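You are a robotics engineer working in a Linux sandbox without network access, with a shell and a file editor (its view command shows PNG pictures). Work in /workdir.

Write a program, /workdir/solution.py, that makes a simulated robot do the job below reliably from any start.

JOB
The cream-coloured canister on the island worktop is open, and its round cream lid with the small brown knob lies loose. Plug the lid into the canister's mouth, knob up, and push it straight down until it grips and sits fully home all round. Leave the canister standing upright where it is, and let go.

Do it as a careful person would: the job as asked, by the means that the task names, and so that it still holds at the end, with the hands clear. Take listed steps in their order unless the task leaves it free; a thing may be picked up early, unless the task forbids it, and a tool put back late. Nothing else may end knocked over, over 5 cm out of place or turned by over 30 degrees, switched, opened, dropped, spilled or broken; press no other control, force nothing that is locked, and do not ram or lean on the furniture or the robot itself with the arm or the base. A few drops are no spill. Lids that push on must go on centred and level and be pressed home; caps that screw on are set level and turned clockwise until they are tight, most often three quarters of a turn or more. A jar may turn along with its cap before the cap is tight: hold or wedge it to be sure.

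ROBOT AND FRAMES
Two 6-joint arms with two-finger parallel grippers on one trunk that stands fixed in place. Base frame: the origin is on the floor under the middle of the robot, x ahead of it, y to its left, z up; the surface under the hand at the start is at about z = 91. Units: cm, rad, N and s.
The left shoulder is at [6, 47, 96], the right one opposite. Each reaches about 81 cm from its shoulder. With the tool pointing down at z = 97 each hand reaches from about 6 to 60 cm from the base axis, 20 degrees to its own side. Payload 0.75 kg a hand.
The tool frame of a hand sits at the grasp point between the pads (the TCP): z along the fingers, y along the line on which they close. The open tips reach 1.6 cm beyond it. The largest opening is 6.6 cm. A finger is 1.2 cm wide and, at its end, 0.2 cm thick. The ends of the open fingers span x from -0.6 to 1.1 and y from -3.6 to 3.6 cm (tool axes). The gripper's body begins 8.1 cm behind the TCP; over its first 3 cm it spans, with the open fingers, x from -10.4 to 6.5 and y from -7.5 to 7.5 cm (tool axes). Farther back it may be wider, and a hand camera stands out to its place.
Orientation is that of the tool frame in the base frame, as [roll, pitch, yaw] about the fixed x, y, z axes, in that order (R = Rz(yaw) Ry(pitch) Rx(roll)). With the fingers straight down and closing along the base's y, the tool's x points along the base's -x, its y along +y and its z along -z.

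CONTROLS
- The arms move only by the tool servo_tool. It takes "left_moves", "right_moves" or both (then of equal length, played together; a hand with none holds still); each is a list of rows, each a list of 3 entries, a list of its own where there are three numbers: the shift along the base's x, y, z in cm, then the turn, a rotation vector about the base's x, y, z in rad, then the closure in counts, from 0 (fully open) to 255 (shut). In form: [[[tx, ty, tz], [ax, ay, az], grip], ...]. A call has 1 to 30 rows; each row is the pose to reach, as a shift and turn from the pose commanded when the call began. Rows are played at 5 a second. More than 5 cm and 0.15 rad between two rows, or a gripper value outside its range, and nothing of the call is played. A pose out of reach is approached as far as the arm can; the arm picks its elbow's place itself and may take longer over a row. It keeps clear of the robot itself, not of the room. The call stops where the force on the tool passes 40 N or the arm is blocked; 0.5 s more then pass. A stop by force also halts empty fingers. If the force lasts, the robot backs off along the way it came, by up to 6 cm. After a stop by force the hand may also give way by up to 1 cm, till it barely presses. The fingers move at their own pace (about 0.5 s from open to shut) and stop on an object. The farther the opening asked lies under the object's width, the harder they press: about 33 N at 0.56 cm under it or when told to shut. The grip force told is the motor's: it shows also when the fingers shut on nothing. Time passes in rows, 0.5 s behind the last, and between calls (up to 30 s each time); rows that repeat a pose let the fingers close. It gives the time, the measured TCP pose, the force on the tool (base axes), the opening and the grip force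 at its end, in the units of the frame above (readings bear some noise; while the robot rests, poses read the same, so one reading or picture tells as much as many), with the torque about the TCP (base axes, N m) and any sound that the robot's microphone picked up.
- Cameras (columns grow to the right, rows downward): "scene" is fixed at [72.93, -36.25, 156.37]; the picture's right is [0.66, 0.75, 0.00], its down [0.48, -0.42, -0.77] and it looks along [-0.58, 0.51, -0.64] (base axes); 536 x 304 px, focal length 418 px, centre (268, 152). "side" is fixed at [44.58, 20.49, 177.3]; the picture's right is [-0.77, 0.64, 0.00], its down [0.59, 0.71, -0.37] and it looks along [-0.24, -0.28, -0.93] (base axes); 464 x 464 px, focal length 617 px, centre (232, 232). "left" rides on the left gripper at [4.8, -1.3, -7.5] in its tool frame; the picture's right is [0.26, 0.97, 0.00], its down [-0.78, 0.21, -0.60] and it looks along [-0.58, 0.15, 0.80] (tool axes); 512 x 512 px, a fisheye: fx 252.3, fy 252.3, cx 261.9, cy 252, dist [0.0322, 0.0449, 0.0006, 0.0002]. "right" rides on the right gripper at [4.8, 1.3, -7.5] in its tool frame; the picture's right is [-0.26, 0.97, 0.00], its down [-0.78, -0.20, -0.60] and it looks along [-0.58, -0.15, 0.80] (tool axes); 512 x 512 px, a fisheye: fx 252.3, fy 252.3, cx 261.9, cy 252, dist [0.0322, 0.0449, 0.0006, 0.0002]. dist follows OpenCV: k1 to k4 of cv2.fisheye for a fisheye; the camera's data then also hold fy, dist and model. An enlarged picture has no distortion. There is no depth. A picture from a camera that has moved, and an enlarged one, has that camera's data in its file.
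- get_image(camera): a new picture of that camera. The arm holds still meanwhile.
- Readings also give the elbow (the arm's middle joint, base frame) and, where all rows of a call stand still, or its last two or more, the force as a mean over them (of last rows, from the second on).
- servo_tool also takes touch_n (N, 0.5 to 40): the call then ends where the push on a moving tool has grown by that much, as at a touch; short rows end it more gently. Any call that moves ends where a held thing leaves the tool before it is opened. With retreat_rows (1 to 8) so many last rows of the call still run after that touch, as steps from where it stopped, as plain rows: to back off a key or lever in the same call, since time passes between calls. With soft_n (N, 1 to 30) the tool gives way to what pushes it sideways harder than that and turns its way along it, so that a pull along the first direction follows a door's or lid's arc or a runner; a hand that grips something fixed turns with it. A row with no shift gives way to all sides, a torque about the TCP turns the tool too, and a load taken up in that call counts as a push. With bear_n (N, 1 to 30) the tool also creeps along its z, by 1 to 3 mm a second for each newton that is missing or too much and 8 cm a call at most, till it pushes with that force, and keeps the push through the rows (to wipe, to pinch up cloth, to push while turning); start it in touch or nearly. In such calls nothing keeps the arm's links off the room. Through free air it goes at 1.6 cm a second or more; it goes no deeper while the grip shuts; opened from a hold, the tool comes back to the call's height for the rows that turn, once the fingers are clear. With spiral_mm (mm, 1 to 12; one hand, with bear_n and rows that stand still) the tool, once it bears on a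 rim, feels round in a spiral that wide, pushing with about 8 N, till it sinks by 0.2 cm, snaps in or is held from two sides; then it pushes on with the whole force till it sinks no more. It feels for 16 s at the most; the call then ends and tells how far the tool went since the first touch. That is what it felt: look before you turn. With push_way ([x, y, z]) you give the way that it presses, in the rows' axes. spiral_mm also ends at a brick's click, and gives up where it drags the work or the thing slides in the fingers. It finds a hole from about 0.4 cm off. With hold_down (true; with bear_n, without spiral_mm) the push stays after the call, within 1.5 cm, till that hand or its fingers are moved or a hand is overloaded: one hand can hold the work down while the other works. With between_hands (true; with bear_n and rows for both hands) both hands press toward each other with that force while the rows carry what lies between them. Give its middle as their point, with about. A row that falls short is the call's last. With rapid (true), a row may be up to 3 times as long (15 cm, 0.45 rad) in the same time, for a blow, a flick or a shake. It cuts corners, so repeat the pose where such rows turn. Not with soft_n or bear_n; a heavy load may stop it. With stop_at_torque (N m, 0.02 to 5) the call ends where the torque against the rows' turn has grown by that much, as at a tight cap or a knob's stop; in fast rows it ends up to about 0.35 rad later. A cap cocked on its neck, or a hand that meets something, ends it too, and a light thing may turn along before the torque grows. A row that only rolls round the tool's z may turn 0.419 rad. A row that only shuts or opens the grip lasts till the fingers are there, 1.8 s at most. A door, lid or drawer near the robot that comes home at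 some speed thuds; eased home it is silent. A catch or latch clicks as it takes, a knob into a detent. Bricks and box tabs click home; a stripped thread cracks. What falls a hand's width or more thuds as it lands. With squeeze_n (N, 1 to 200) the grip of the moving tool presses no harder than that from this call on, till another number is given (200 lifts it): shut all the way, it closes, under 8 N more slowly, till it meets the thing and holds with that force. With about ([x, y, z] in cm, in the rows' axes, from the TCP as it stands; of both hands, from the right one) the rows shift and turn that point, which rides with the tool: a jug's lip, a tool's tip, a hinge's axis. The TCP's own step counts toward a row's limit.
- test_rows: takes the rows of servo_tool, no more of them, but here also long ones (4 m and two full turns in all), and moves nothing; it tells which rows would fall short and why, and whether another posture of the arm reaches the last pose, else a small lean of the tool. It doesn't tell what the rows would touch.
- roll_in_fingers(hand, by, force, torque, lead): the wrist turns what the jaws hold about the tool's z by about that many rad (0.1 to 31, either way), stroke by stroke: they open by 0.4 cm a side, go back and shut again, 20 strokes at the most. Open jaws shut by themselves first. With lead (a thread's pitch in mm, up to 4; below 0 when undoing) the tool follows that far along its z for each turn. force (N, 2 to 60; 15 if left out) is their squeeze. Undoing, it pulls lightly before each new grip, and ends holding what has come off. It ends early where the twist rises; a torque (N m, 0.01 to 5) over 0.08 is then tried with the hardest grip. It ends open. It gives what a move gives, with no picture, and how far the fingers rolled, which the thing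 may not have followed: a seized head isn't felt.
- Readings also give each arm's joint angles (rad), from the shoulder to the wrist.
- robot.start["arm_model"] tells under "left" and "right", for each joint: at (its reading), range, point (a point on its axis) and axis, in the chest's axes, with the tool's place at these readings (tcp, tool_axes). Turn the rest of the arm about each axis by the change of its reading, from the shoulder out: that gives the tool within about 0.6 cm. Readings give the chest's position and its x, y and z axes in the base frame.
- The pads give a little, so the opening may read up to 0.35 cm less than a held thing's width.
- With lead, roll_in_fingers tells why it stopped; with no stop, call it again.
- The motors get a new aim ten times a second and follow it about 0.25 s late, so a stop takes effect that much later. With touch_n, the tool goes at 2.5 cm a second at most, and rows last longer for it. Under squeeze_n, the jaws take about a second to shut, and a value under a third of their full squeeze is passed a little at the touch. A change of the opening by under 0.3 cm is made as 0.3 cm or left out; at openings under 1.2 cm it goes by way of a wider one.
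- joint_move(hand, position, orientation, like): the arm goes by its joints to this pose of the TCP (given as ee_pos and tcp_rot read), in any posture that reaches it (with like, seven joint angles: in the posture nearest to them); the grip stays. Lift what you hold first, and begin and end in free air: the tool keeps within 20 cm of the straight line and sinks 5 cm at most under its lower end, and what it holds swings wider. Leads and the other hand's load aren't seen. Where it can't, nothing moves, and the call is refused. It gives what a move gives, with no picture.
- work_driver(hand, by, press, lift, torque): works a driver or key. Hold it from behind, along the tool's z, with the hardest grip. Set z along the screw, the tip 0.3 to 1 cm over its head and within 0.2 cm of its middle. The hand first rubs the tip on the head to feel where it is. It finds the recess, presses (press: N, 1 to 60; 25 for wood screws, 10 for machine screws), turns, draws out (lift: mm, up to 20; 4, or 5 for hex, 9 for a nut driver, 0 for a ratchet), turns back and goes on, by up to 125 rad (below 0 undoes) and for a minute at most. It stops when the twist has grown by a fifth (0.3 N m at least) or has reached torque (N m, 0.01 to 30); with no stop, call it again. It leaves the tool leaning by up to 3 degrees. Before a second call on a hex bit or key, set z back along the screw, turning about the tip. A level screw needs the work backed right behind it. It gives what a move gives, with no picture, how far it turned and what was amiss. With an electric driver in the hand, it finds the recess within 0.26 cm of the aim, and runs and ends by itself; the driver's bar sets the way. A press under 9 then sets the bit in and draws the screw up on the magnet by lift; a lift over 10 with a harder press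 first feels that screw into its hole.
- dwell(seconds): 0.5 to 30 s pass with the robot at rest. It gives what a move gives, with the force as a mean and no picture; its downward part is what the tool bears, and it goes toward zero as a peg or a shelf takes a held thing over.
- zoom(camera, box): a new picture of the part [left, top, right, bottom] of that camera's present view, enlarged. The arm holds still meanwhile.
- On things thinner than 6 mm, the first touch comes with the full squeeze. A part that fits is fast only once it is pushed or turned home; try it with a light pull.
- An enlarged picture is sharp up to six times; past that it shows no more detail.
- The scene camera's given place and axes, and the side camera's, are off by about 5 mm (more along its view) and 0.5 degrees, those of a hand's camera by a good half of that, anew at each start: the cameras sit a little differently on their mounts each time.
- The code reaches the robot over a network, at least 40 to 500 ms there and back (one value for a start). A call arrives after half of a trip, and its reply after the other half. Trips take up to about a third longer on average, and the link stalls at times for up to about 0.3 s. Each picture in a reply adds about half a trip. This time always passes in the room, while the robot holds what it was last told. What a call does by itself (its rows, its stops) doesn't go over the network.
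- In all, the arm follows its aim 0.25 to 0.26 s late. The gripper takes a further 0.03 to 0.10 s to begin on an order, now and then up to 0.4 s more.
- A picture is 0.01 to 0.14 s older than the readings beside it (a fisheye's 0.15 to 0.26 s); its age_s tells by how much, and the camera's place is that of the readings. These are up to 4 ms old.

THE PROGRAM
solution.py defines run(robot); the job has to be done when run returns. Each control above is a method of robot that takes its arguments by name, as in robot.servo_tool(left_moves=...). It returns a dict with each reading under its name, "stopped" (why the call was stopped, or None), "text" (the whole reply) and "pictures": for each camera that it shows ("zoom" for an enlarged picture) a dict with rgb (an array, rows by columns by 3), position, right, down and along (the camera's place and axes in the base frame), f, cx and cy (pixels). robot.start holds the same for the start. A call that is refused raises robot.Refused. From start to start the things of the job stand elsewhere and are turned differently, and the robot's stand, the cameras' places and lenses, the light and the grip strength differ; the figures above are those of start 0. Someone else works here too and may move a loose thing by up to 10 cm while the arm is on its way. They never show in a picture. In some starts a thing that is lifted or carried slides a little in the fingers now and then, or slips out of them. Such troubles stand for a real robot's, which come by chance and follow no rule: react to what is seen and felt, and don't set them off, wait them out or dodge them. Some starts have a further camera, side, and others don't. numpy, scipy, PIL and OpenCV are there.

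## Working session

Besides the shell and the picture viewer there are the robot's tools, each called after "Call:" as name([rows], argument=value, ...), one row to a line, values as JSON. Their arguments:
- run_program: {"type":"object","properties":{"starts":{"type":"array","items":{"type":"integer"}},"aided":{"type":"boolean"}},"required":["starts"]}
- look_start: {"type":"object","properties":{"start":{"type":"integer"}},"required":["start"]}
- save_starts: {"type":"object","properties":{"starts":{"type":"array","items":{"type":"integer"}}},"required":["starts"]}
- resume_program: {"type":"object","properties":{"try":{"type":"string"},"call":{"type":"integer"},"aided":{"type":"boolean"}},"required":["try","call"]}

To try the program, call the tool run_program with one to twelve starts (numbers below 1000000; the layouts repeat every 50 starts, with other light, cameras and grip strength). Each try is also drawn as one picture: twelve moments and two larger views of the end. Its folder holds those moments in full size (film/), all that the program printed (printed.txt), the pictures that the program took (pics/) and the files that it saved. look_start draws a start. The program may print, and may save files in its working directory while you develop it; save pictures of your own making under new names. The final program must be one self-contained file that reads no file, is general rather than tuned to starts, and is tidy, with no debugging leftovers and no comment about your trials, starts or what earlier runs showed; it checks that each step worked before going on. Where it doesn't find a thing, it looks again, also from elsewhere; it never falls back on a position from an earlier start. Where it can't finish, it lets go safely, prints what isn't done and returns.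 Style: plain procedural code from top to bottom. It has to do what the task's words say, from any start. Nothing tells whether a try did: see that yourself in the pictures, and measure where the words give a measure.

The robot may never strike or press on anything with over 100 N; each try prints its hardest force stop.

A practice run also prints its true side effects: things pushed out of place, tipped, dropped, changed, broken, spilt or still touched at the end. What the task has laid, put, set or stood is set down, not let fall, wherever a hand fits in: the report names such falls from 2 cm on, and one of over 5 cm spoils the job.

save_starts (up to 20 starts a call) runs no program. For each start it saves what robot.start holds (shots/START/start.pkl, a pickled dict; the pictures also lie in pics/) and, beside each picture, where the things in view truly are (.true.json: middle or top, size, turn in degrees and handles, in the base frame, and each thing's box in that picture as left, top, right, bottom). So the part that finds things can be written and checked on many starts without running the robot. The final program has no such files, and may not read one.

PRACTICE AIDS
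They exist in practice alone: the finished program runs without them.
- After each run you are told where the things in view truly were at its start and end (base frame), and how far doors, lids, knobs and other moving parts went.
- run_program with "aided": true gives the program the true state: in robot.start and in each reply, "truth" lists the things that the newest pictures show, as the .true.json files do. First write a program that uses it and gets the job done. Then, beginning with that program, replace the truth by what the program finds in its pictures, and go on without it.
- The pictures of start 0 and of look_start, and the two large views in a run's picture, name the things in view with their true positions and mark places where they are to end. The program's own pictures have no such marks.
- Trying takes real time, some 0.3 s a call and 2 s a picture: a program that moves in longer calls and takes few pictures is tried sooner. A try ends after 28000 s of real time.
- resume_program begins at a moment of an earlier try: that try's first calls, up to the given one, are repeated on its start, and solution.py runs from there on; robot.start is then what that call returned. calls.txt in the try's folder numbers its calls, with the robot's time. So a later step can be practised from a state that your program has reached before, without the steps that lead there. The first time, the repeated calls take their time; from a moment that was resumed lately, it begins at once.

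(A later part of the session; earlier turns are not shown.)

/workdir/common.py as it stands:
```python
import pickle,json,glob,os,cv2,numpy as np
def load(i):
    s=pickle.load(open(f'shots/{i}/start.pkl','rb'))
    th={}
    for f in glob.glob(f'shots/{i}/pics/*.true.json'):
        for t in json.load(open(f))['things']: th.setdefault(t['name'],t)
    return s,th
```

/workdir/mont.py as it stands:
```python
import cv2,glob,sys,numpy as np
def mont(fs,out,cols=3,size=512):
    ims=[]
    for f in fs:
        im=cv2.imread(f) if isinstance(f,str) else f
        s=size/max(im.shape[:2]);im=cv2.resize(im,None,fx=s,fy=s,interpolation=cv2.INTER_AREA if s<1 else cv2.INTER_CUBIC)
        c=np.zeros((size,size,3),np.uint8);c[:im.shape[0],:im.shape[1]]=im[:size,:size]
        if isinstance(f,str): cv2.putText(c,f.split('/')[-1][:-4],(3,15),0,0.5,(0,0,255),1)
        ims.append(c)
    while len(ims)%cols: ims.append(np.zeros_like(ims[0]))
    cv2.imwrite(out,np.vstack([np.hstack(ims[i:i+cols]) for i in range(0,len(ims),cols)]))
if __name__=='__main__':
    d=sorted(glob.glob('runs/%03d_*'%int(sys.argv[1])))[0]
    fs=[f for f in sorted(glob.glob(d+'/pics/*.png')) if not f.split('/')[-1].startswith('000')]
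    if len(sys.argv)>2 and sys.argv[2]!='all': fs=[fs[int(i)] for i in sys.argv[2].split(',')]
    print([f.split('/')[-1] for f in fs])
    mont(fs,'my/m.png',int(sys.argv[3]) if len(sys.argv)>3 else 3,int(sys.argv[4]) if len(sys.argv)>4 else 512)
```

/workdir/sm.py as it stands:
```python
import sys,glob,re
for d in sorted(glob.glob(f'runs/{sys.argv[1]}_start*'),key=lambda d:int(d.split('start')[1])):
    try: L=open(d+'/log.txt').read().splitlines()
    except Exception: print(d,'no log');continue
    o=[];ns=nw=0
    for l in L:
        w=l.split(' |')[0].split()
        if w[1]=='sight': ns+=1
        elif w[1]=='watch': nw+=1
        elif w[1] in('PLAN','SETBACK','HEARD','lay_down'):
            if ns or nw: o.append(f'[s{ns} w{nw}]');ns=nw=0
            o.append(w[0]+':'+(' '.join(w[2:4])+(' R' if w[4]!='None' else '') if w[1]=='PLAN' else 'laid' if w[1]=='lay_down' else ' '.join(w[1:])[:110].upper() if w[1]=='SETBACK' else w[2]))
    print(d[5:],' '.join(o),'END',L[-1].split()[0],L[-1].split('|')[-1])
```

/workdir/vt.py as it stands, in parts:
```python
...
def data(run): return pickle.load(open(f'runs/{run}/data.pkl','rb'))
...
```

```bash
cd /workdir && python3 sm.py 018 | cut -c1-420; for s in 235 236; do echo == $s; grep -B3 -A1 SETBACK runs/018_start$s/log.txt | cut -c1-260; done
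```

```text
018_start235 6:left 40 R 21:SETBACK THE HAND'S CAMERA DOES NOT SHOW THE LID ['FETCH', 'GRASP', 'G', 'SIGHT_LID'] 32:right 52 [s4 w0] 64:SETBACK A MOVE WAS STOPPED: STOPPED IN ROW 8 (RIGHT HAND): THE HELD THING LEFT THE TOOL; THE COMMANDED POSE IS 76:right 40 [s4 w0] 102:SETBACK A MOVE WAS STOPPED: STOPPED IN ROW 6 (RIGHT HAND): THE HELD THING LEFT THE TOOL; THE COMMANDED POSE IS 114:right 40 [s5 w9] 210:snap END 225 
018_start236 4:left 40 R [s4 w0] 32:SETBACK A MOVE WAS STOPPED: STOPPED IN ROW 6 (LEFT HAND): THE HELD THING LEFT THE TOOL; THE COMMANDED POSE IS  44:left 40 R [s5 w0] 71:SETBACK A MOVE WAS STOPPED: STOPPED IN ROW 4 (LEFT HAND): THE HELD THING LEFT THE TOOL; THE COMMANDED POSE IS  82:left 40 R [s5 w0] 124:laid 133:right 40 [s4 w0] 181:laid 187:right 40 [s11 w9] 281:snap END 295  L[49.2, -24.1, 105.3]/0 C[49.2, -24.1]
018_start237 11:left 40 R [s4 w0] 49:laid 58:right 52 [s4 w7] 119:snap END 133  L[56.7, -12.9, 105.3]/0 C[56.7, -12.9]/0
018_start238 5:left 40 R [s5 w0] 53:laid 62:right 52 [s4 w0] 108:SETBACK INJECTED ['LOWER_ONTO_RIM'] 122:SETBACK INJECTED ['LOWER_ONTO_RIM'] 151:laid END 151  L[48.7, 6.5, 93.2]/0 C[61.9, -18.3]/0
018_start239 7:right 52 [s4 w0] 76:SETBACK INJECTED DROP ['LOWER_ONTO_RIM'] [s0 w1] 122:right 40 [s4 w8] 232:snap END 249  L[49.1, -12.0, 105.3]/0 C[49.1, -12.0]/0
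018_start240 5:right 52 20:SETBACK THE LID HAS BEEN MOVED ['FETCH', 'GRASP', 'G', 'SIGHT_LID'] 29:right 52 [s4 w8] 104:snap END 118  L[61.9, -14.8, 105.3]/0 C[61.9, -14.8]/0
018_start241 5:right 58 [s4 w0] 49:SETBACK THE CANISTER IS NOT WHERE IT WAS ['G', 'CARRY_OVER', 'SET_CAMERAS_ON', 'SET_CAMERAS_ON'] [s0 w9] 99:snap END 112  L[61.9, -15.4, 105.3]/0 C[61.9, -15.4]/0
018_start242 5:left 40 R [s4 w0] 51:laid 61:right 40 [s4 w6] 147:snap END 162  L[44.4, -11.0, 105.3]/0 C[44.4, -11.0]/0
018_start245 6:left 40 R [s4 w0] 57:laid 68:right 46 [s4 w18] 222:snap 226:SETBACK INJECTED LOOSE ['LOWER_ONTO_RIM'] END 250  L[57.5, -17.0, 105.3]/0 C[57.5, -17.0]/0
018_start246 6:left 40 R [s4 w0] 55:laid 66:right 52 [s4 w0] 124:SETBACK INJECTED DROP ['LOWER_ONTO_RIM'] 189:SETBACK THE LID IS NOT TO BE SEEN ['FIND', 'FIND'] 275:SETBACK THE LID IS NOT TO BE SEEN ['FIND', 'FIND'] 368:SETBACK THE LID IS NOT TO BE SEEN ['FIND', 'FIND'] 461:SETBACK THE LID IS NOT TO BE SEEN ['FIND', 'FIND'] 547:SETBACK THE LID IS NOT TO BE SEEN ['FIND', 'FIND'] 629:SETBACK THE LID IS NOT TO BE SEEN [
018_start247 5:right 52 [s4 w0] 57:SETBACK THE LID AND THE CANISTER ARE NOT WHERE THEY SHOULD BE ['LOWER_ONTO_RIM', 'LOWER_ONTO_RIM', 'G', 'WATCH [s0 w8] 112:snap END 126  L[43.6, -23.5, 105.3]/0 C[43.6, -23.5]/0
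018_start248 7:right 52 [s5 w0] 79:SETBACK INJECTED DROP ['LOWER_ONTO_RIM'] 167:SETBACK THE LID IS NOT TO BE SEEN ['FIND', 'FIND'] 283:SETBACK THE LID IS NOT TO BE SEEN ['FIND', 'FIND'] 406:SETBACK THE LID IS NOT TO BE SEEN ['FIND', 'FIND'] 516:SETBACK THE LID IS NOT TO BE SEEN ['FIND', 'FIND'] 626:SETBACK THE LID IS NOT TO BE SEEN ['FIND', 'FIND'] 734:SETBACK THE LID IS NOT TO BE SEEN ['FIND', 'FIND'] 845:SETBACK TH
== 235
16 INJECT A skip | L[50.0, 7.0, 93.2]/0 C[44.8, -25.5]/0
16  fit_can [ 45.3 -25.7 104.5] [ 45.48 -25.3  104.5 ] [('scene', 1), ('side', 1)] | L[50.0, 7.0, 93.2]/0 C[44.8, -25.5]/0
20 approach left [46.87, 17.39, 102.5] F [1.6, -2.6, 7.0] w 6.59  | L[50.0, 7.0, 93.2]/0 C[44.8, -25.5]/0
21 SETBACK the hand's camera does not show the lid ['fetch', 'grasp', 'g', 'sight_lid'] | L[50.0, 7.0, 93.2]/0 C[44.8, -25.5]/0
28 rise left [46.79, 17.44, 112.93] F [0.6, -0.3, -8.0] w 6.59  | L[50.0, 7.0, 93.2]/0 C[44.8, -25.5]/0
--
56  sight [ 0.44  0.45 -0.87] 92/79/0/0 fing 0.92 | L[50.0, 7.0, 93.2]/0 C[44.8, -25.5]/0
59  sight [-0.09  0.03  0.05] 31/78/0/0 fing 0.92 | L[50.0, 7.0, 93.2]/0 C[44.8, -25.5]/0
61 set_grip right [50.1, 6.37, 95.25] F [-13.6, -16.6, -0.6] w 1.98  | L[50.1, 6.9, 93.2]/0 C[44.8, -25.5]/0
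64 SETBACK a move was stopped: stopped in row 8 (right hand): the held thing left the tool; the commanded pose is now the measured one ['g', 'rise', 'travel', 'play_rows', 'play_rows'] | L[47.2, 3.4, 93.2]/0 C[44.8, -25.5]/0
66 rise left [31.95, 42.21, 119.11] F [-1.5, 0.2, -3.2] w 6.59  | L[47.2, 3.4, 93.2]/0 C[44.8, -25.5]/0
--
95  sight [ 0.41  0.52 -1.  ] 98/84/0/0 fing 0.92 | L[47.2, 3.4, 93.2]/0 C[44.8, -25.5]/0
98  sight [-0.02  0.02  0.11] 94/80/0/0 fing 0.92 | L[47.2, 3.4, 93.2]/0 C[44.8, -25.5]/0
100 set_grip right [47.25, 3.02, 95.35] F [-9.4, -10.3, 0.8] w 2.02  | L[47.2, 3.4, 93.2]/0 C[44.8, -25.5]/0
102 SETBACK a move was stopped: stopped in row 6 (right hand): the held thing left the tool; the commanded pose is now the measured one ['g', 'rise', 'travel', 'play_rows', 'play_rows'] | L[46.0, 1.8, 93.2]/0 C[44.8, -25.5]/0
104 rise left [31.97, 42.19, 119.1] F [0.6, 0.7, 0.1] w 6.59  | L[46.0, 1.8, 93.2]/0 C[44.8, -25.5]/0
== 236
27  sight [-0.    0.13 -0.03] 92/72/0/0 fing 0.99 | L[50.0, 12.0, 93.2]/0 C[49.2, -24.0]/0
29 set_grip left [50.03, 12.38, 95.68] F [-12.8, 10.7, 0.2] w 1.98  | L[49.9, 11.9, 93.2]/0 C[49.2, -24.0]/0
29  fit_can [ 50.2 -23.2 104.5] [ 49.34 -23.2  104.5 ] [('scene', 1), ('side', 1)] | L[49.9, 11.9, 93.2]/0 C[49.2, -24.0]/0
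32 SETBACK a move was stopped: stopped in row 6 (left hand): the held thing left the tool; the commanded pose is now the measured one ['g', 'lay_down', 'settle', 'nudge', 'play_rows', 'play_rows'] | L[49.7, 12.1, 93.2]/0 C[49.2, -24.0]/0
34 set_grip left [50.16, 12.27, 98.06] F [-2.8, 2.1, -1.3] w 3.41  | L[49.7, 12.1, 93.2]/0 C[49.2, -24.0]/0
--
66  sight [ 0.15 -0.11  0.13] 93/69/0/0 fing 0.99 | L[49.7, 12.1, 93.2]/0 C[49.2, -24.0]/0
68 set_grip left [49.49, 12.77, 95.56] F [11.6, -9.3, 0.1] w 2.01  | L[49.6, 12.1, 93.2]/0 C[49.2, -24.0]/0
68  fit_can [ 50.2 -23.2 104.5] [ 49.33 -23.2  104.5 ] [('scene', 1), ('side', 1)] | L[49.6, 12.1, 93.2]/0 C[49.2, -24.0]/0
71 SETBACK a move was stopped: stopped in row 4 (left hand): the held thing left the tool; the commanded pose is now the measured one ['g', 'lay_down', 'settle', 'nudge', 'play_rows', 'play_rows'] | L[49.9, 12.5, 93.2]/0 C[49.2, -24.0]/0
73 set_grip left [49.61, 12.71, 97.99] F [-2.6, 2.1, -1.2] w 3.41  | L[49.9, 12.5, 93.2]/0 C[49.2, -24.0]/0
```

View /workdir/runs/018_start248/film.png

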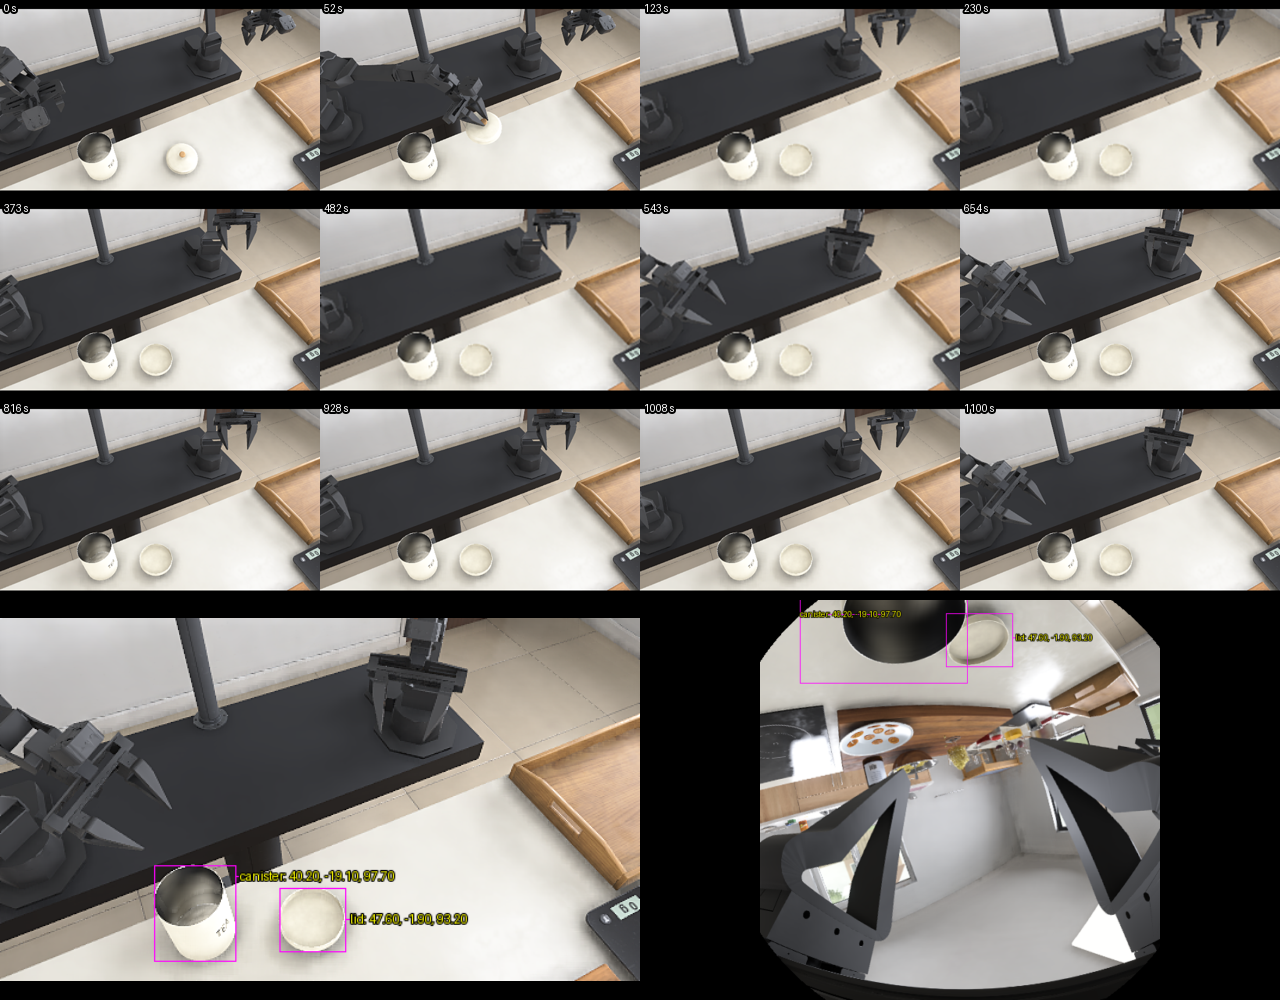

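View /workdir/runs/018_start246/film.png

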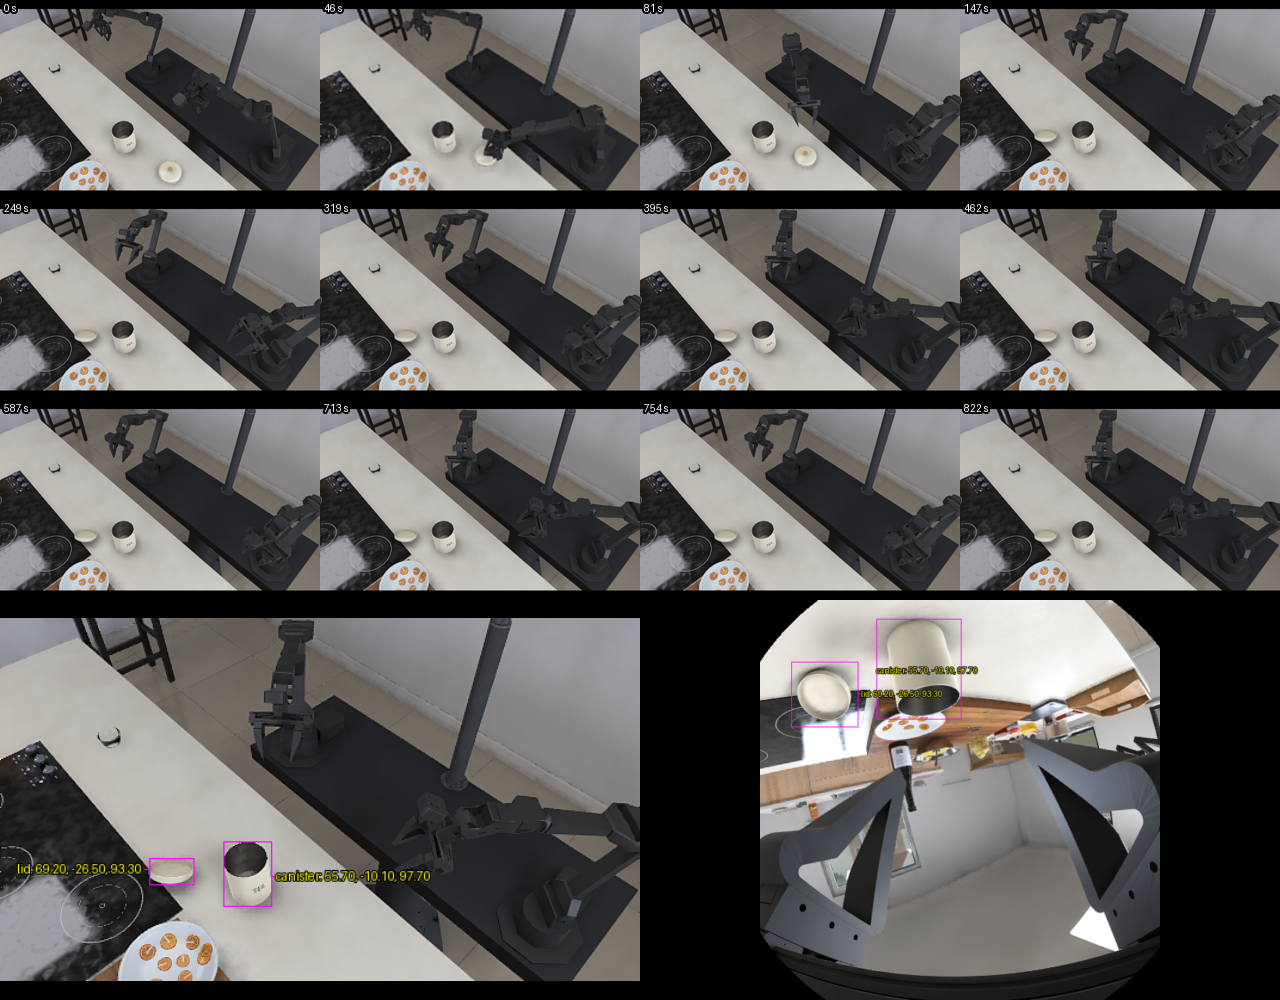

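```bash
cd /workdir && sed -n '/carry_over/,$p' runs/018_start245/log.txt | cut -c1-175; echo; awk '$1>=187 && $1<=245' runs/018_start236/log.txt | cut -c1-140
```

```text
122 carry_over right [56.48, -17.79, 114.44] F [-17.0, -11.2, -11.7] w 1.85  | L[56.9, -17.8, 112.0]/17 C[57.5, -17.1]/0
123  watch gap 5.45 off 1.14 lean 17.7 err [-0.06  0.06  0.05] 50/94/97/70 52/70/98/97 55/66/98/94 | L[56.9, -17.8, 112.0]/17 C[57.5, -17.1]/0
136  watch gap 2.87 off 0.09 lean 0.7 err [-0.04  0.01  0.07] 34/98/97/73 55/72/98/97 0/64/86/68 | L[57.5, -17.0, 109.5]/0 C[57.5, -17.1]/0
140  watch gap 1.08 off 0.12 lean 1.1 err [ 0.02  0.02 -0.02] 41/98/95/74 57/71/98/97 0/50/0/68 | L[57.5, -17.2, 107.8]/1 C[57.5, -17.1]/0
143  watch gap 0.61 off 0.31 lean 0.9 err [-0.05  0.02  0.11] 47/95/97/82 54/62/97/97 0/63/84/69 | L[57.3, -16.9, 107.2]/1 C[57.5, -17.1]/0
149  watch gap 0.59 off 0.25 lean 4.5 err [-0.08  0.01  0.08] 46/96/97/80 54/65/77/97 0/50/0/67 | L[57.5, -17.2, 107.2]/4 C[57.5, -17.1]/0
153  watch gap 1.20 off 0.08 lean 0.2 err [-0.03  0.05 -0.  ] 37/97/93/80 57/69/98/97 0/61/0/64 | L[57.6, -17.1, 107.9]/0 C[57.5, -17.1]/0
157  watch gap 0.76 off 0.07 lean 0.3 err [-0.03  0.05  0.06] 52/96/95/80 55/65/97/97 0/50/0/66 | L[57.5, -17.1, 107.4]/1 C[57.5, -17.1]/0
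160  watch gap 0.39 off 0.22 lean 0.2 err [ 0.02  0.   -0.01] 42/96/97/81 53/65/0/97 0/54/0/69 | L[57.6, -17.3, 107.1]/1 C[57.5, -17.1]/0
167  watch gap 0.37 off 0.12 lean 0.2 err [ 0.01 -0.01  0.07] 42/97/98/82 53/55/0/97 0/55/0/70 | L[57.5, -17.2, 107.0]/1 C[57.5, -17.1]/0
172  watch gap 0.59 off 0.05 lean 0.1 err [-0.05  0.03 -0.01] 42/97/97/84 58/57/0/97 0/54/0/66 | L[57.6, -17.1, 107.3]/1 C[57.5, -17.1]/0
176  watch gap 0.33 off 0.12 lean 0.7 err [-0.02 -0.02  0.13] 37/86/0/80 56/45/0/97 0/55/0/70 | L[57.4, -17.1, 106.9]/1 C[57.5, -17.1]/0
182  watch gap 0.45 off 0.33 lean 1.1 err [-0.02  0.05  0.15] 32/87/0/84 56/59/97/97 0/59/0/71 | L[57.2, -17.1, 107.0]/1 C[57.5, -17.1]/0
188  watch gap 0.83 off 0.13 lean 1.2 err [-0.06 -0.    0.03] 36/97/95/81 56/63/97/97 0/61/0/67 | L[57.5, -17.0, 107.5]/1 C[57.5, -17.1]/0
194  watch gap 0.84 off 0.06 lean 0.2 err [-0.05  0.03  0.04] 36/97/91/78 57/65/97/97 0/54/0/64 | L[57.6, -17.1, 107.5]/1 C[57.5, -17.1]/0
198  watch gap 0.23 off 0.21 lean 0.5 err [-0.05  0.02  0.23] 43/84/0/83 55/46/0/98 0/56/0/69 | L[57.6, -17.3, 106.7]/1 C[57.5, -17.1]/0
202  watch gap -0.10 off 0.13 lean 0.3 err [-0.01 -0.05  0.2 ] 55/76/0/81 55/47/0/94 0/55/0/70 | L[57.4, -17.1, 106.4]/1 C[57.5, -17.1]/0
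209  watch gap -0.49 off 0.07 lean 0.3 err [0.04 0.04 0.61] 41/73/0/72 55/48/0/93 0/20/0/15 | L[57.4, -17.1, 105.6]/1 C[57.5, -17.1]/0
216  watch gap -1.01 off 0.04 lean 0.2 err [ 0.04 -0.09  0.29] 53/71/0/83 55/46/0/93 0/56/0/66 | L[57.5, -17.0, 105.4]/0 C[57.5, -17.1]/0
216 INJECT K loose | L[57.5, -17.0, 105.4]/0 C[57.5, -17.1]/0
222 HEARD snap  ft | L[57.5, -17.0, 105.3]/0 C[57.5, -17.0]/0
222 set_grip right [57.72, -17.68, 107.85] F [1.3, -0.1, 0.4] w 3.44 snap | L[57.5, -17.0, 105.3]/0 C[57.5, -17.0]/0
225 set_grip right [57.75, -17.64, 108.68] F [-0.5, -0.3, 0.1] w 6.59 snap | L[57.5, -17.0, 105.3]/0 C[57.5, -17.0]/0
226 let_go right [55.29, -21.19, 113.26] F [-0.6, 0.9, -8.7] w 6.59 snap | L[57.5, -17.0, 105.3]/0 C[57.5, -17.0]/0
226 SETBACK injected loose ['lower_onto_rim'] | L[57.5, -17.0, 105.3]/0 C[57.5, -17.0]/0
228 rise left [42.8, 0.68, 118.64] F [-0.4, 0.8, -0.3] w 6.55 snap | L[57.5, -17.0, 105.3]/0 C[57.5, -17.0]/0
228 rise right [55.27, -21.23, 113.35] F [0.9, 1.8, -6.8] w 6.59 snap | L[57.5, -17.0, 105.3]/0 C[57.5, -17.0]/0
229 spot_lid ['scene', 'side'] [ 57.7 -16.9 106.5] 91/53/0/0 89/57/0/0 | L[57.5, -17.0, 105.3]/0 C[57.5, -17.0]/0
229 rise right [55.26, -21.24, 113.41] F [0.9, 1.0, -7.2] w 6.59 snap | L[57.5, -17.0, 105.3]/0 C[57.5, -17.0]/0
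238 rise left [42.8, 0.68, 118.62] F [0.4, 0.7, 0.6] w 6.55 snap | L[57.5, -17.0, 105.3]/0 C[57.5, -17.0]/0
240  fit_can [ 57.7 -16.9 104.5] [ 57.58 -16.62 104.5 ] [('left', 1), ('scene', 0), ('side', 1)] | L[57.5, -17.0, 105.3]/0 C[57.5, -17.0]/0
245  watch gap -1.72 off 0.04 lean 0.3 err [-0.04 -0.01 -0.32] 98/66/0/81 87/70/0/97 | L[57.5, -17.0, 105.3]/0 C[57.5, -17.0]/0
245 rise left [43.14, 1.04, 119.92] F [-8.7, 11.2, -7.1] w 6.55 snap | L[57.5, -17.0, 105.3]/0 C[57.5, -17.0]/0
250 rise right [31.76, -42.25, 119.55] F [5.6, -1.2, 4.0] w 6.59 snap | L[57.5, -17.0, 105.3]/0 C[57.5, -17.0]/0

187  fit_can [ 50.2 -23.2 104.5] [ 49.35 -23.19 104.5 ] [('scene', 1), ('side', 1)] | L[42.8, 5.5, 93.2]/0 C[49.2, -24.0]/0
187 PLAN right 40 None 235 | L[42.8, 5.5, 93.2]/0 C[49.2, -24.0]/0
187 rise left [31.79, 42.15, 119.43] F [2.5, -1.4, 1.1] w 6.6  | L[42.8, 5.5, 93.2]/0 C[49.2, -24.0]/0
187 rise right [41.02, 0.99, 112.45] F [-2.3, -3.0, -8.3] w 6.6  | L[42.8, 5.5, 93.2]/0 C[49.2, -24.0]/0
189 spot_lid ['scene', 'side'] [42.5  6.2 94.8] 81/92/0/0 96/98/0/0 | L[42.8, 5.5, 93.2]/0 C[49.2, -24.0]/0
189  fit_can [ 50.2 -23.2 104.5] [ 49.34 -23.19 104.5 ] [('scene', 1), ('side', 1)] | L[42.8, 5.5, 93.2]/0 C[49.2, -24.0]/0
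193 approach right [39.7, 2.24, 104.05] F [3.1, 3.4, 8.4] w 6.6  | L[42.8, 5.5, 93.2]/0 C[49.2, -24.0]/0
194  sight [ 3.2   2.33 -8.7 ] 78/85/0/0 fing 0.98 | L[42.8, 5.5, 93.2]/0 C[49.2, -24.0]/0
197  sight [ 1.37  1.71 -3.1 ] 87/82/0/0 fing 0.98 | L[42.8, 5.5, 93.2]/0 C[49.2, -24.0]/0
202  sight [ 0.52  0.74 -0.72] 85/76/0/0 fing 0.98 | L[42.8, 5.5, 93.2]/0 C[49.2, -24.0]/0
205  sight [-0.13 -0.18 -0.12] 85/75/0/0 fing 0.98 | L[42.8, 5.5, 93.2]/0 C[49.2, -24.0]/0
208  sight [-0.17 -0.18 -0.61] 85/74/0/0 fing 0.98 | L[42.8, 5.5, 93.2]/0 C[49.2, -24.0]/0
213  sight [0.17 0.22 0.3 ] 82/75/0/0 fing 0.98 | L[42.8, 5.5, 93.2]/0 C[49.2, -24.0]/0
216  sight [-0.01  0.03  0.23] 82/73/0/0 fing 0.98 | L[42.8, 5.5, 93.2]/0 C[49.2, -24.0]/0
219  sight [-0.03  0.05 -0.53] 83/78/0/0 fing 0.98 | L[42.8, 5.5, 93.2]/0 C[49.2, -24.0]/0
223  sight [0.18 0.12 0.33] 85/75/0/0 fing 0.98 | L[42.8, 5.5, 93.2]/0 C[49.2, -24.0]/0
226  sight [-0.13 -0.14 -0.44] 82/76/0/0 fing 0.98 | L[42.8, 5.5, 93.2]/0 C[49.2, -24.0]/0
230  sight [-0.08  0.01 -0.12] 82/76/0/0 fing 0.98 | L[42.8, 5.5, 93.2]/0 C[49.2, -24.0]/0
232 set_grip right [43.31, 4.74, 95.69] F [-2.6, -2.4, 3.0] w 2.01  | L[42.9, 5.5, 93.2]/0 C[49.2, -24.0]/0
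235 rise right [40.53, 0.88, 112.48] F [-0.3, -0.7, -10.3] w 2.01  | L[40.3, 1.5, 110.0]/1 C[49.2, -24.0]/0
236  fit_can [ 50.2 -23.2 104.5] [ 49.33 -23.2  104.5 ] [('scene', 1), ('side', 1)] | L[40.3, 1.5, 110.2]/2 C[49.2, -24.0]/0
242 rise left [31.7, 42.14, 119.48] F [0.1, -0.5, -0.6] w 6.6  | L[49.5, -36.0, 111.9]/3 C[49.2, -24.0]/0
```

```bash
cd /workdir && cat t17.py mv.py; sed -n '/INJECT/,$p' runs/018_start239/log.txt | cut -c1-175
```

```text
from mv import *
import sys
for run in sys.argv[1:]:
    M=moves(run);print(run)
    for m in M:
        if m['by']=='nudge' and 'lower_onto_rim' in m['ctx']: print('  %.0f'%m['t'],'S' if 'settle' in m['ctx'] else ' ',m['shift'].round(1),(m['a']['p']-m['b']['p']).round(2),(1e3*m['order']).round().astype(int),(1e3*m['moved']).round().astype(int))
from vt import *
exec(open('src/c_arm.py').read())
def moves(run):
    D=data(run);out=[]
    for m in D['mov']:
        h=m['hand'];r={}
        for k in('before','after'):
            st={'model':D['model'],'chest':np.array(D['chest']),'reading':{h+'_'+a:b for a,b in m[k].items()}}
            p,R=tool_pose(st,h);q=inverse(st,h,p,R);J=forward(st,h,q)[2].copy();J[:3]/=100
            r[k]=dict(q=q,qr=np.array(m[k]['joint angles'])[JOINTS],p=p,R=R,J=J,tau=-J.T@np.r_[m[k]['ft_force'],m[k]['wrist_torque']],st=st)
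        b=r['before'];order=inverse(b['st'],h,b['p']+m['shift'],turn(m['turn'])@b['R'])-b['q']
        out.append(dict(m,order=order,moved=r['after']['q']-b['q'],t0=b['tau'],t1=r['after']['tau'],b=b,a=r['after']))
    return out
if __name__=='__main__':
    import matplotlib;matplotlib.use('Agg');import matplotlib.pyplot as plt
72 INJECT E drop | L[48.3, -10.9, 109.7]/1 C[48.9, -11.5]/0
74 set_grip right [48.24, -11.52, 112.29] F [-11.6, -9.1, -7.5] w 6.6  | L[47.7, -10.6, 106.2]/14 C[48.9, -11.5]/0
76 set_grip right [48.25, -11.5, 112.34] F [-10.8, -8.4, -6.6] w 6.6  | L[47.7, -10.6, 106.2]/14 C[48.9, -11.5]/0
76 SETBACK injected drop ['lower_onto_rim'] | L[47.7, -10.6, 106.2]/14 C[48.9, -11.5]/0
77 rise left [37.97, 3.17, 119.24] F [-2.7, 5.3, -2.0] w 6.6  | L[47.7, -10.6, 106.2]/14 C[48.9, -11.5]/0
77 rise right [48.28, -11.47, 112.4] F [-9.5, -7.4, -5.2] w 6.6  | L[47.7, -10.6, 106.2]/14 C[48.9, -11.5]/0
78 spot_lid ['scene', 'side'] None 0/8/0/0 3/25/0/0 | L[47.7, -10.6, 106.2]/14 C[48.9, -11.5]/0
78 rise left [37.97, 3.16, 119.24] F [-2.7, 5.5, -1.0] w 6.6  | L[47.7, -10.6, 106.2]/14 C[48.9, -11.5]/0
95 rise right [48.34, -11.37, 112.45] F [-2.7, -2.1, -0.6] w 6.6  | L[47.7, -10.6, 106.2]/14 C[48.9, -11.5]/0
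100 spot_lid ['scene', 'side'] [ 47.  -10.  107.7] 84/86/0/0 93/76/0/0 | L[47.7, -10.6, 106.2]/14 C[48.9, -11.5]/0
100 rise right [32.41, -41.75, 117.8] F [8.7, 3.2, 8.0] w 6.6  | L[47.7, -10.6, 106.2]/14 C[48.9, -11.5]/0
100 rise left [32.2, 41.89, 117.52] F [6.0, -3.6, 3.2] w 6.6  | L[47.7, -10.6, 106.2]/14 C[48.9, -11.5]/0
116  fit_can [ 47.  -10.  104.5] [ 48.47 -11.07 104.5 ] [('left', 1), ('scene', 1), ('side', 1)] | L[47.7, -10.6, 106.2]/14 C[48.9, -11.5]/0
122  watch gap -0.36 off 1.01 lean 13.8 err [-0.    0.05  0.07] 77/75/0/82 75/89/99/90 94/71/0/99 | L[47.7, -10.6, 106.2]/14 C[48.9, -11.5]/0
122 PLAN right 40 None 133 | L[47.7, -10.6, 106.2]/14 C[48.9, -11.5]/0
122 rise left [36.27, 4.88, 119.25] F [-4.7, 7.9, -4.1] w 6.6  | L[47.7, -10.6, 106.2]/14 C[48.9, -11.5]/0
131 rise right [32.18, -41.92, 117.71] F [3.8, 2.3, 2.8] w 6.6  | L[47.7, -10.6, 106.2]/14 C[48.9, -11.5]/0
136 approach right [44.07, -12.49, 114.97] F [-12.7, -13.0, -11.8] w 6.6  | L[47.7, -10.6, 106.2]/14 C[48.9, -11.5]/0
137  sight [ 2.86  1.85 -6.32] 77/81/0/0 fing 0.97 | L[47.7, -10.6, 106.2]/14 C[48.9, -11.5]/0
143  sight [ 1.56  1.11 -2.78] 80/81/0/0 fing 0.97 | L[47.7, -10.6, 106.2]/14 C[48.9, -11.5]/0
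146  sight [ 0.62  0.33 -0.97] 53/80/0/0 fing 0.97 | L[47.7, -10.6, 106.2]/14 C[48.9, -11.5]/0
151  sight [ 0.12 -0.01 -0.13] 43/80/0/0 fing 0.97 | L[47.8, -10.5, 106.3]/12 C[48.9, -11.5]/0
154 set_grip right [47.24, -10.73, 108.99] F [-8.7, -7.9, -0.4] w 1.91  | L[47.6, -10.5, 106.2]/14 C[48.9, -11.5]/0
155 rise right [47.23, -10.68, 111.61] F [-15.7, -12.5, -12.7] w 1.91  | L[47.6, -10.6, 108.8]/14 C[48.9, -11.5]/0
156  fit_can [ 45.7 -15.2 104.5] None [('scene', 0), ('side', 0)] | L[47.6, -10.5, 108.9]/14 C[48.9, -11.5]/0
156  fit_can [ 47.4 -28.1 104.5] None [('scene', 0), ('side', 0)] | L[47.6, -10.5, 108.9]/14 C[48.9, -11.5]/0
156  fit_can [ 48.1 -11.7 104.5] [ 48.54 -12.17 104.5 ] [('scene', 1), ('side', 0)] | L[47.6, -10.5, 108.9]/14 C[48.9, -11.5]/0
164 rise left [32.07, 41.87, 117.63] F [2.4, -0.5, 1.0] w 6.6  | L[49.2, -24.6, 108.7]/14 C[49.1, -12.0]/0
170  fit_can [ 48.5 -12.2 104.5] [ 48.87 -11.78 104.5 ] [('left', 1), ('scene', 1), ('side', 1)] | L[49.2, -24.8, 108.7]/15 C[49.1, -12.0]/0
178 carry_over right [48.36, -12.55, 113.97] F [-14.9, -12.8, -12.6] w 1.91  | L[48.8, -12.4, 111.2]/15 C[49.1, -12.0]/0
180  watch gap 4.72 off 0.66 lean 15.6 err [-0.09 -0.01  0.03] 12/85/98/73 43/75/99/88 33/65/88/92 | L[48.8, -12.3, 111.3]/15 C[49.1, -12.0]/0
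188  watch gap 2.42 off 0.11 lean 0.7 err [-0.08 -0.04  0.02] 22/99/98/76 49/63/99/93 12/69/98/98 | L[49.1, -12.0, 109.1]/1 C[49.1, -12.0]/0
193  watch gap 0.73 off 0.02 lean 1.0 err [-0.07  0.03  0.03] 20/98/98/75 49/56/0/97 12/63/0/98 | L[49.2, -12.0, 107.4]/1 C[49.1, -12.0]/0
198  watch gap 0.47 off 0.06 lean 0.9 err [-0.03  0.03  0.07] 20/94/98/74 49/50/0/97 12/45/0/99 | L[49.1, -12.0, 107.1]/1 C[49.1, -12.0]/0
203  watch gap 0.01 off 0.14 lean 0.8 err [-0.05  0.08  0.01] 21/80/0/66 53/34/0/98 12/40/0/99 | L[49.2, -12.2, 106.7]/1 C[49.1, -12.0]/0
211  watch gap -0.11 off 0.05 lean 0.5 err [-0.    0.06  0.09] 18/74/0/68 53/35/0/98 12/48/0/99 | L[49.2, -12.1, 106.5]/1 C[49.2, -12.0]/0
218  watch gap -0.49 off 0.10 lean 0.5 err [-0.07  0.05  0.11] 18/72/0/66 50/31/0/98 12/50/0/99 | L[49.1, -12.1, 106.1]/0 C[49.1, -12.0]/0
226  watch gap -1.17 off 0.08 lean 0.6 err [-0.07  0.04  0.13] 18/73/0/73 52/32/0/98 12/47/0/99 | L[49.1, -12.0, 105.4]/1 C[49.1, -12.0]/0
232 HEARD snap  ft | L[49.2, -11.9, 105.3]/1 C[49.2, -12.0]/1
235 set_grip right [49.31, -12.44, 108.37] F [8.3, 6.5, 13.7] w 3.39 snap | L[49.1, -12.0, 105.3]/0 C[49.1, -12.0]/0
239 set_grip right [49.24, -12.54, 108.99] F [-9.2, -5.7, -8.5] w 6.6 snap | L[49.1, -12.0, 105.3]/0 C[49.1, -12.0]/0
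241 let_go right [47.29, -15.93, 115.06] F [-1.3, 0.4, -10.6] w 6.6 snap | L[49.1, -12.0, 105.3]/0 C[49.1, -12.0]/0
241 press_home right [47.29, -15.93, 115.06] F [-1.3, 0.4, -10.6] w 6.6 snap | L[49.1, -12.0, 105.3]/0 C[49.1, -12.0]/0
242  watch gap -1.32 off 0.02 lean 0.2 err [-0.02 -0.01  0.08] 97/64/0/68 84/54/0/98 92/61/0/99 | L[49.1, -12.0, 105.3]/0 C[49.1, -12.0]/0
242 rise left [37.97, 2.26, 118.93] F [-0.3, 0.9, -0.1] w 6.6 snap | L[49.1, -12.0, 105.3]/0 C[49.1, -12.0]/0
249 rise right [47.28, -16.03, 115.52] F [2.6, 2.3, -4.7] w 6.6 snap | L[49.1, -12.0, 105.3]/0 C[49.1, -12.0]/0
```

```bash
cd /workdir && awk '$1>=95 && $1<=123' runs/018_start245/log.txt | cut -c1-175; python3 - <<'E'
import pickle,glob,numpy as np
lo=[]
for f in sorted(glob.glob('runs/01[4-8]_start*/data.pkl')):
    D=pickle.load(open(f,'rb'))
    zs=[(m['truth']['lid']['centre'][2],m['truth']['lid']['tilt'],m['after']['gripper_width']) for m in D['mov'] if 'carry_over' in m['ctx'] and m['by']=='travel' and 'set_cameras_on' not in m['ctx'] and 'lid' in m['truth']]
    if zs:
        c=min(z-2.2-5.5*np.sin(np.radians(t))-104.5 for z,t,w in zs); lo.append((round(c,1),f[5:-9],max(t for z,t,w in zs),zs[-1][2]))
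lo.sort();print(lo[:14]);print(np.percentile([l[0] for l in lo],[5,25,50,75,95]))
print(sorted([(l[2],l[1],l[3]) for l in lo])[::-1][:12])
E
cat t8.py
```

```text
98  sight [-0.02 -0.05  0.06] 89/84/0/0 fing 0.97 | L[47.5, 5.0, 93.2]/0 C[57.5, -17.1]/0
100 set_grip right [47.62, 4.47, 94.86] F [-13.8, -17.8, 0.5] w 1.96  | L[47.5, 5.1, 93.2]/0 C[57.5, -17.1]/0
104 rise right [44.64, 0.59, 112.34] F [17.7, 20.0, 10.8] w 2.0  | L[44.6, 1.1, 110.2]/3 C[57.5, -17.1]/0
105  fit_can [ 58.3 -18.3 104.5] [ 57.51 -17.47 104.5 ] [('scene', 1), ('side', 1)] | L[44.6, 1.1, 110.3]/3 C[57.5, -17.1]/0
111 rise left [31.95, 42.17, 119.34] F [1.4, -0.3, -1.0] w 6.55  | L[58.1, -31.1, 110.4]/17 C[57.5, -17.1]/0
116  fit_can [ 57.5 -17.5 104.5] [ 57.24 -17.32 104.5 ] [('left', 1), ('scene', 1), ('side', 1)] | L[58.0, -31.2, 110.5]/17 C[57.5, -17.1]/0
122 carry_over right [56.48, -17.79, 114.44] F [-17.0, -11.2, -11.7] w 1.85  | L[56.9, -17.8, 112.0]/17 C[57.5, -17.1]/0
123  watch gap 5.45 off 1.14 lean 17.7 err [-0.06  0.06  0.05] 50/94/97/70 52/70/98/97 55/66/98/94 | L[56.9, -17.8, 112.0]/17 C[57.5, -17.1]/0
[(np.float64(0.7), '016_start226', 13, 1.81), (np.float64(0.7), '018_start239', 15, 1.91), (np.float64(1.4), '018_start238', 2, 2.01), (np.float64(2.1), '018_start245', 17, 1.85), (np.float64(2.3), '016_start228', 3, 1.97), (np.float64(2.5), '014_start30', 4, 1.98), (np.float64(2.5), '014_start9', 1, 1.95), (np.float64(2.6), '014_start3', 2, 1.99), (np.float64(2.8), '017_start235', 9, 1.95), (np.float64(2.8), '017_start248', 6, 2.0), (np.float64(2.8), '018_start248', 4, 1.95), (np.float64(2.9), '017_start239', 2, 1.98), (np.float64(3.0), '015_start104', 2, 1.95), (np.float64(3.0), '016_start217', 4, 2.0)]
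[2.03 3.05 3.5  3.8  4.41]
[(17, '018_start245', 1.85), (15, '018_start239', 1.91), (13, '016_start226', 1.81), (9, '017_start235', 1.95), (6, '017_start248', 2.0), (6, '015_start106', 1.95), (5, '017_start246', 1.99), (5, '017_start236', 1.98), (4, '018_start248', 1.95), (4, '017_start245', 1.96), (4, '016_start224', 1.81), (4, '016_start220', 2.01)]
from mv import *
for run in ('013_start0','013_start18','013_start41'):
    print(run,' '.join('%.2f/%.2f'%(m['a']['qr'][4],wrist_bend(m['a']['st'],m['hand'],(m['a']['p'],m['a']['R']))) for m in moves(run) if m['by']=='travel' and m['t']<105))
import multiprocessing as mp
def one(i):
    s,T=load(i);V=[make_view(n,p) for n,p in s['pictures'].items()];names=list(s['pictures'])
    can=np.r_[T['canister']['centre'][:2],RIM_Z]
    G=sorted([g for v,n in zip(V,names) if n[0]=='s' for g in knob_guesses(v,94.85)],key=lambda g:-g[0])
    knob=np.r_[T['lid']['centre'][:2],94.85] if 'lid' in T else G[0][1]
    sp=free_spots(V,knob,can)
    st={'reading':s,'model':s['arm_model'],'chest':np.array(s['chest position'])}
    o=f"{i} lid {knob[:2].round()} can {can[:2].round()} n {len(sp)} "
    t=time.time()
    def d(h,g,l,k):
        sw=np.degrees(np.arctan2(g[1][1,2],g[1][0,2])-bearing(st,h,k)[0])
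        c=min(clearance(st,h,g,above(st,h,g),can),clearance(st,h,g,standoff(g,6.),can))
        return f" {h[0]} t{np.degrees(tilt_of(g)):.0f} s{sw:.0f} b{wrist_bend(st,h,g):.2f} sp{span(st,h,g):.0f} c{c:.1f} "+(f"@{l[0][:2].round()}" if l else f"hov {span(st,h,pose_over(st,h,can,tilt_of(g))):.1f}")
    try:
        h,g,l=plan(st,knob,can,sp);o+=d(h,g,l,knob)
        if l:
            k=l[0]+l[1]@KNOB_IN_TOOL;h,g,l=plan(st,k,can,sp);o+=" ->"+d(h,g,l,k)
    except Setback: o+=' FAIL'
    return o+' %.0fs'%(time.time()-t)
with mp.Pool(4) as P: print('\n'.join(P.map(one,range(50))))
```

```bash
cd /workdir && sed -i '2,3d' t8.py && python3 t8.py > /tmp/p4.txt; sed -i 's/^TRAVEL_Z = RIM_Z + KNOB_HEIGHT + 4.0 .*/TRAVEL_Z = RIM_Z + KNOB_HEIGHT + 5.0                         # a held lid clears the canister, even askew/' src/a_head.py; head -5 vt.py; python3 t8.py > /tmp/p5.txt; grep -c FAIL /tmp/p4.txt /tmp/p5.txt; grep -c -- '->' /tmp/p4.txt /tmp/p5.txt; cut -d' ' -f1,8- /tmp/p5.txt | cut -c1-130
```

```text
import glob,pickle,time
for _f in ('a_head','b_fit','b_find'): exec(open(f'/workdir/src/{_f}.py').read())
from mont import mont
from common import load
def data(run): return pickle.load(open(f'runs/{run}/data.pkl','rb'))
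/tmp/p4.txt:0
/tmp/p5.txt:0
/tmp/p4.txt:20
/tmp/p5.txt:20
0 n 194  r t46 s-30 b0.78 sp57 c4.0 hov 48.9 0s
1 n 199  l t52 s-30 b0.59 sp32 c14.8 hov 54.4 0s
2 -10.] n 278  l t64 s-30 b0.61 sp43 c17.6 hov 57.1 3s
3 -14.] n 251  r t52 s-15 b0.56 sp57 c3.4 hov 42.8 4s
4 45. -30.] n 264  r t40 s0 b0.52 sp49 c11.4 hov 44.0 0s
5 42. -27.] n 280  r t52 s0 b0.43 sp55 c6.5 hov 39.0 0s
6 n 202  l t46 s-15 b0.42 sp44 c6.6 hov 56.1 0s
7 -12.] n 172  r t46 s0 b0.55 sp55 c4.8 hov 50.0 0s
8 -16.] n 184  r t52 s-15 b0.49 sp54 c3.5 hov 39.5 0s
9 n 180  l t40 s0 b0.39 sp39 c12.9 @[41. 12.] -> r t52 s0 b0.39 sp54 c4.7 hov 53.8 1s
10 -22.] n 271  r t52 s0 b0.46 sp56 c12.1 hov 47.5 0s
11 -15.] n 253  l t40 s0 b0.47 sp46 c16.0 @[41. 12.] -> r t52 s-15 b0.50 sp54 c4.0 hov 42.1 4s
12 -20.] n 241  l t40 s0 b0.47 sp46 c20.0 @[43.  5.] -> r t40 s0 b0.62 sp53 c9.5 hov 52.6 3s
13 -19.] n 358  l t40 s0 b0.43 sp43 c22.9 @[41.  7.] -> r t40 s0 b0.63 sp54 c6.6 hov 49.5 3s
14 -14.] n 235  l t40 s0 b0.47 sp46 c13.0 @[43.  9.] -> r t46 s0 b0.54 sp55 c4.5 hov 50.8 2s
15 -20.] n 280  r t52 s-30 b0.70 sp56 c3.7 hov 35.9 5s
16 -20.] n 236  l t40 s0 b0.47 sp46 c19.2 @[43.  5.] -> r t40 s0 b0.62 sp53 c4.5 hov 48.6 3s
17 -18.] n 275  l t40 s0 b0.47 sp46 c18.5 @[41.  9.] -> r t46 s-15 b0.59 sp54 c5.5 hov 43.1 4s
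18 -9.] n 299  l t40 s0 b0.60 sp52 c4.8 @[46. 12.] -> r t52 s-15 b0.56 sp56 c3.3 hov 50.0 5s
19 -18.] n 262  r t46 s0 b0.55 sp55 c12.0 hov 49.9 0s
20 -19.] n 272  l t40 s0 b0.47 sp46 c20.5 @[48.  5.] -> r t46 s0 b0.52 sp54 c10.6 hov 54.9 2s
21 n 165  r t52 s0 b0.46 sp56 c4.7 hov 55.5 0s
22 n 226  r t46 s0 b0.55 sp55 c4.8 hov 53.6 0s
23 n 189  l t52 s-30 b0.57 sp38 c12.0 hov 54.9 0s
24 52. -15.] n 182  r t52 s-15 b0.53 sp56 c5.3 hov 49.7 0s
25 -7.] n 222  r t52 s-15 b0.46 sp53 c4.0 hov 55.6 0s
26 n 115  l t34 s0 b0.53 sp41 c12.6 @[37. 11.] -> r t46 s0 b0.51 sp53 c4.5 hov 51.3 1s
27 -10.] n 200  l t34 s0 b0.57 sp44 c8.8 @[37. 11.] -> r t46 s-15 b0.58 sp54 c4.5 hov 48.3 3s
28 n 194  l t46 s15 b0.39 sp41 c4.3 hov 55.6 0s
29 54. -13.] n 207  r t52 s-15 b0.53 sp56 c5.6 hov 52.3 0s
30 39. -10.] n 192  l t58 s-30 b0.58 sp43 c6.6 hov 56.2 3s
31 -18.] n 263  l t40 s0 b0.47 sp46 c19.8 @[48.  5.] -> r t46 s0 b0.52 sp54 c9.9 hov 55.3 2s
32 n 224  l t40 s0 b0.39 sp39 c14.7 @[41.  9.] -> r t46 s0 b0.51 sp54 c4.7 hov 54.5 2s
33 -18.] n 279  r t58 s0 b0.39 sp57 c12.7 hov 51.8 2s
34 61. -25.] n 273  l t40 s0 b0.61 sp53 c19.9 @[50.  3.] -> r t46 s0 b0.51 sp54 c14.0 hov 54.9 2s
35 45. -26.] n 267  r t52 s0 b0.43 sp55 c7.6 hov 41.2 0s
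36 -24.] n 296  l t40 s0 b0.48 sp46 c23.0 @[43.  5.] -> r t40 s0 b0.62 sp53 c9.3 hov 48.7 3s
37 -13.] n 215  l t40 s0 b0.39 sp39 c21.2 @[41. 12.] -> r t52 s0 b0.39 sp54 c12.8 hov 54.2 2s
38 -18.] n 239  l t40 s0 b0.54 sp49 c19.2 @[48.  7.] -> r t52 s0 b0.39 sp54 c13.9 hov 55.7 1s
39 -12.] n 203  r t52 s-15 b0.56 sp57 c6.4 hov 49.7 0s
40 62. -15.] n 232  r t52 s0 b0.43 sp55 c9.5 hov 57.1 0s
41 -16.] n 209  r t58 s0 b0.39 sp57 c13.2 hov 54.9 1s
42 44. -11.] n 175  l t40 s0 b0.47 sp45 c6.0 @[37.  7.] -> r t40 s-15 b0.64 sp52 c4.7 hov 51.5 2s
43 n 155  l t52 s-30 b0.58 sp41 c4.2 hov 56.4 1s
44 3.] n 260  l t40 s-15 b0.50 sp43 c4.1 hov 54.1 0s
45 -17.] n 242  l t40 s0 b0.47 sp46 c18.6 @[48.  5.] -> r t46 s0 b0.52 sp54 c8.7 hov 54.9 2s
46 -10.] n 236  l t40 s0 b0.43 sp43 c15.7 @[46.  9.] -> r t52 s0 b0.41 sp54 c6.6 hov 54.9 1s
47 44. -24.] n 262  r t52 s0 b0.43 sp55 c5.4 hov 41.2 0s
48 40. -19.] n 270  r t52 s-15 b0.53 sp56 c3.5 hov 41.0 2s
49 52. -26.] n 270  r t52 s0 b0.42 sp54 c10.4 hov 46.1 0s
```

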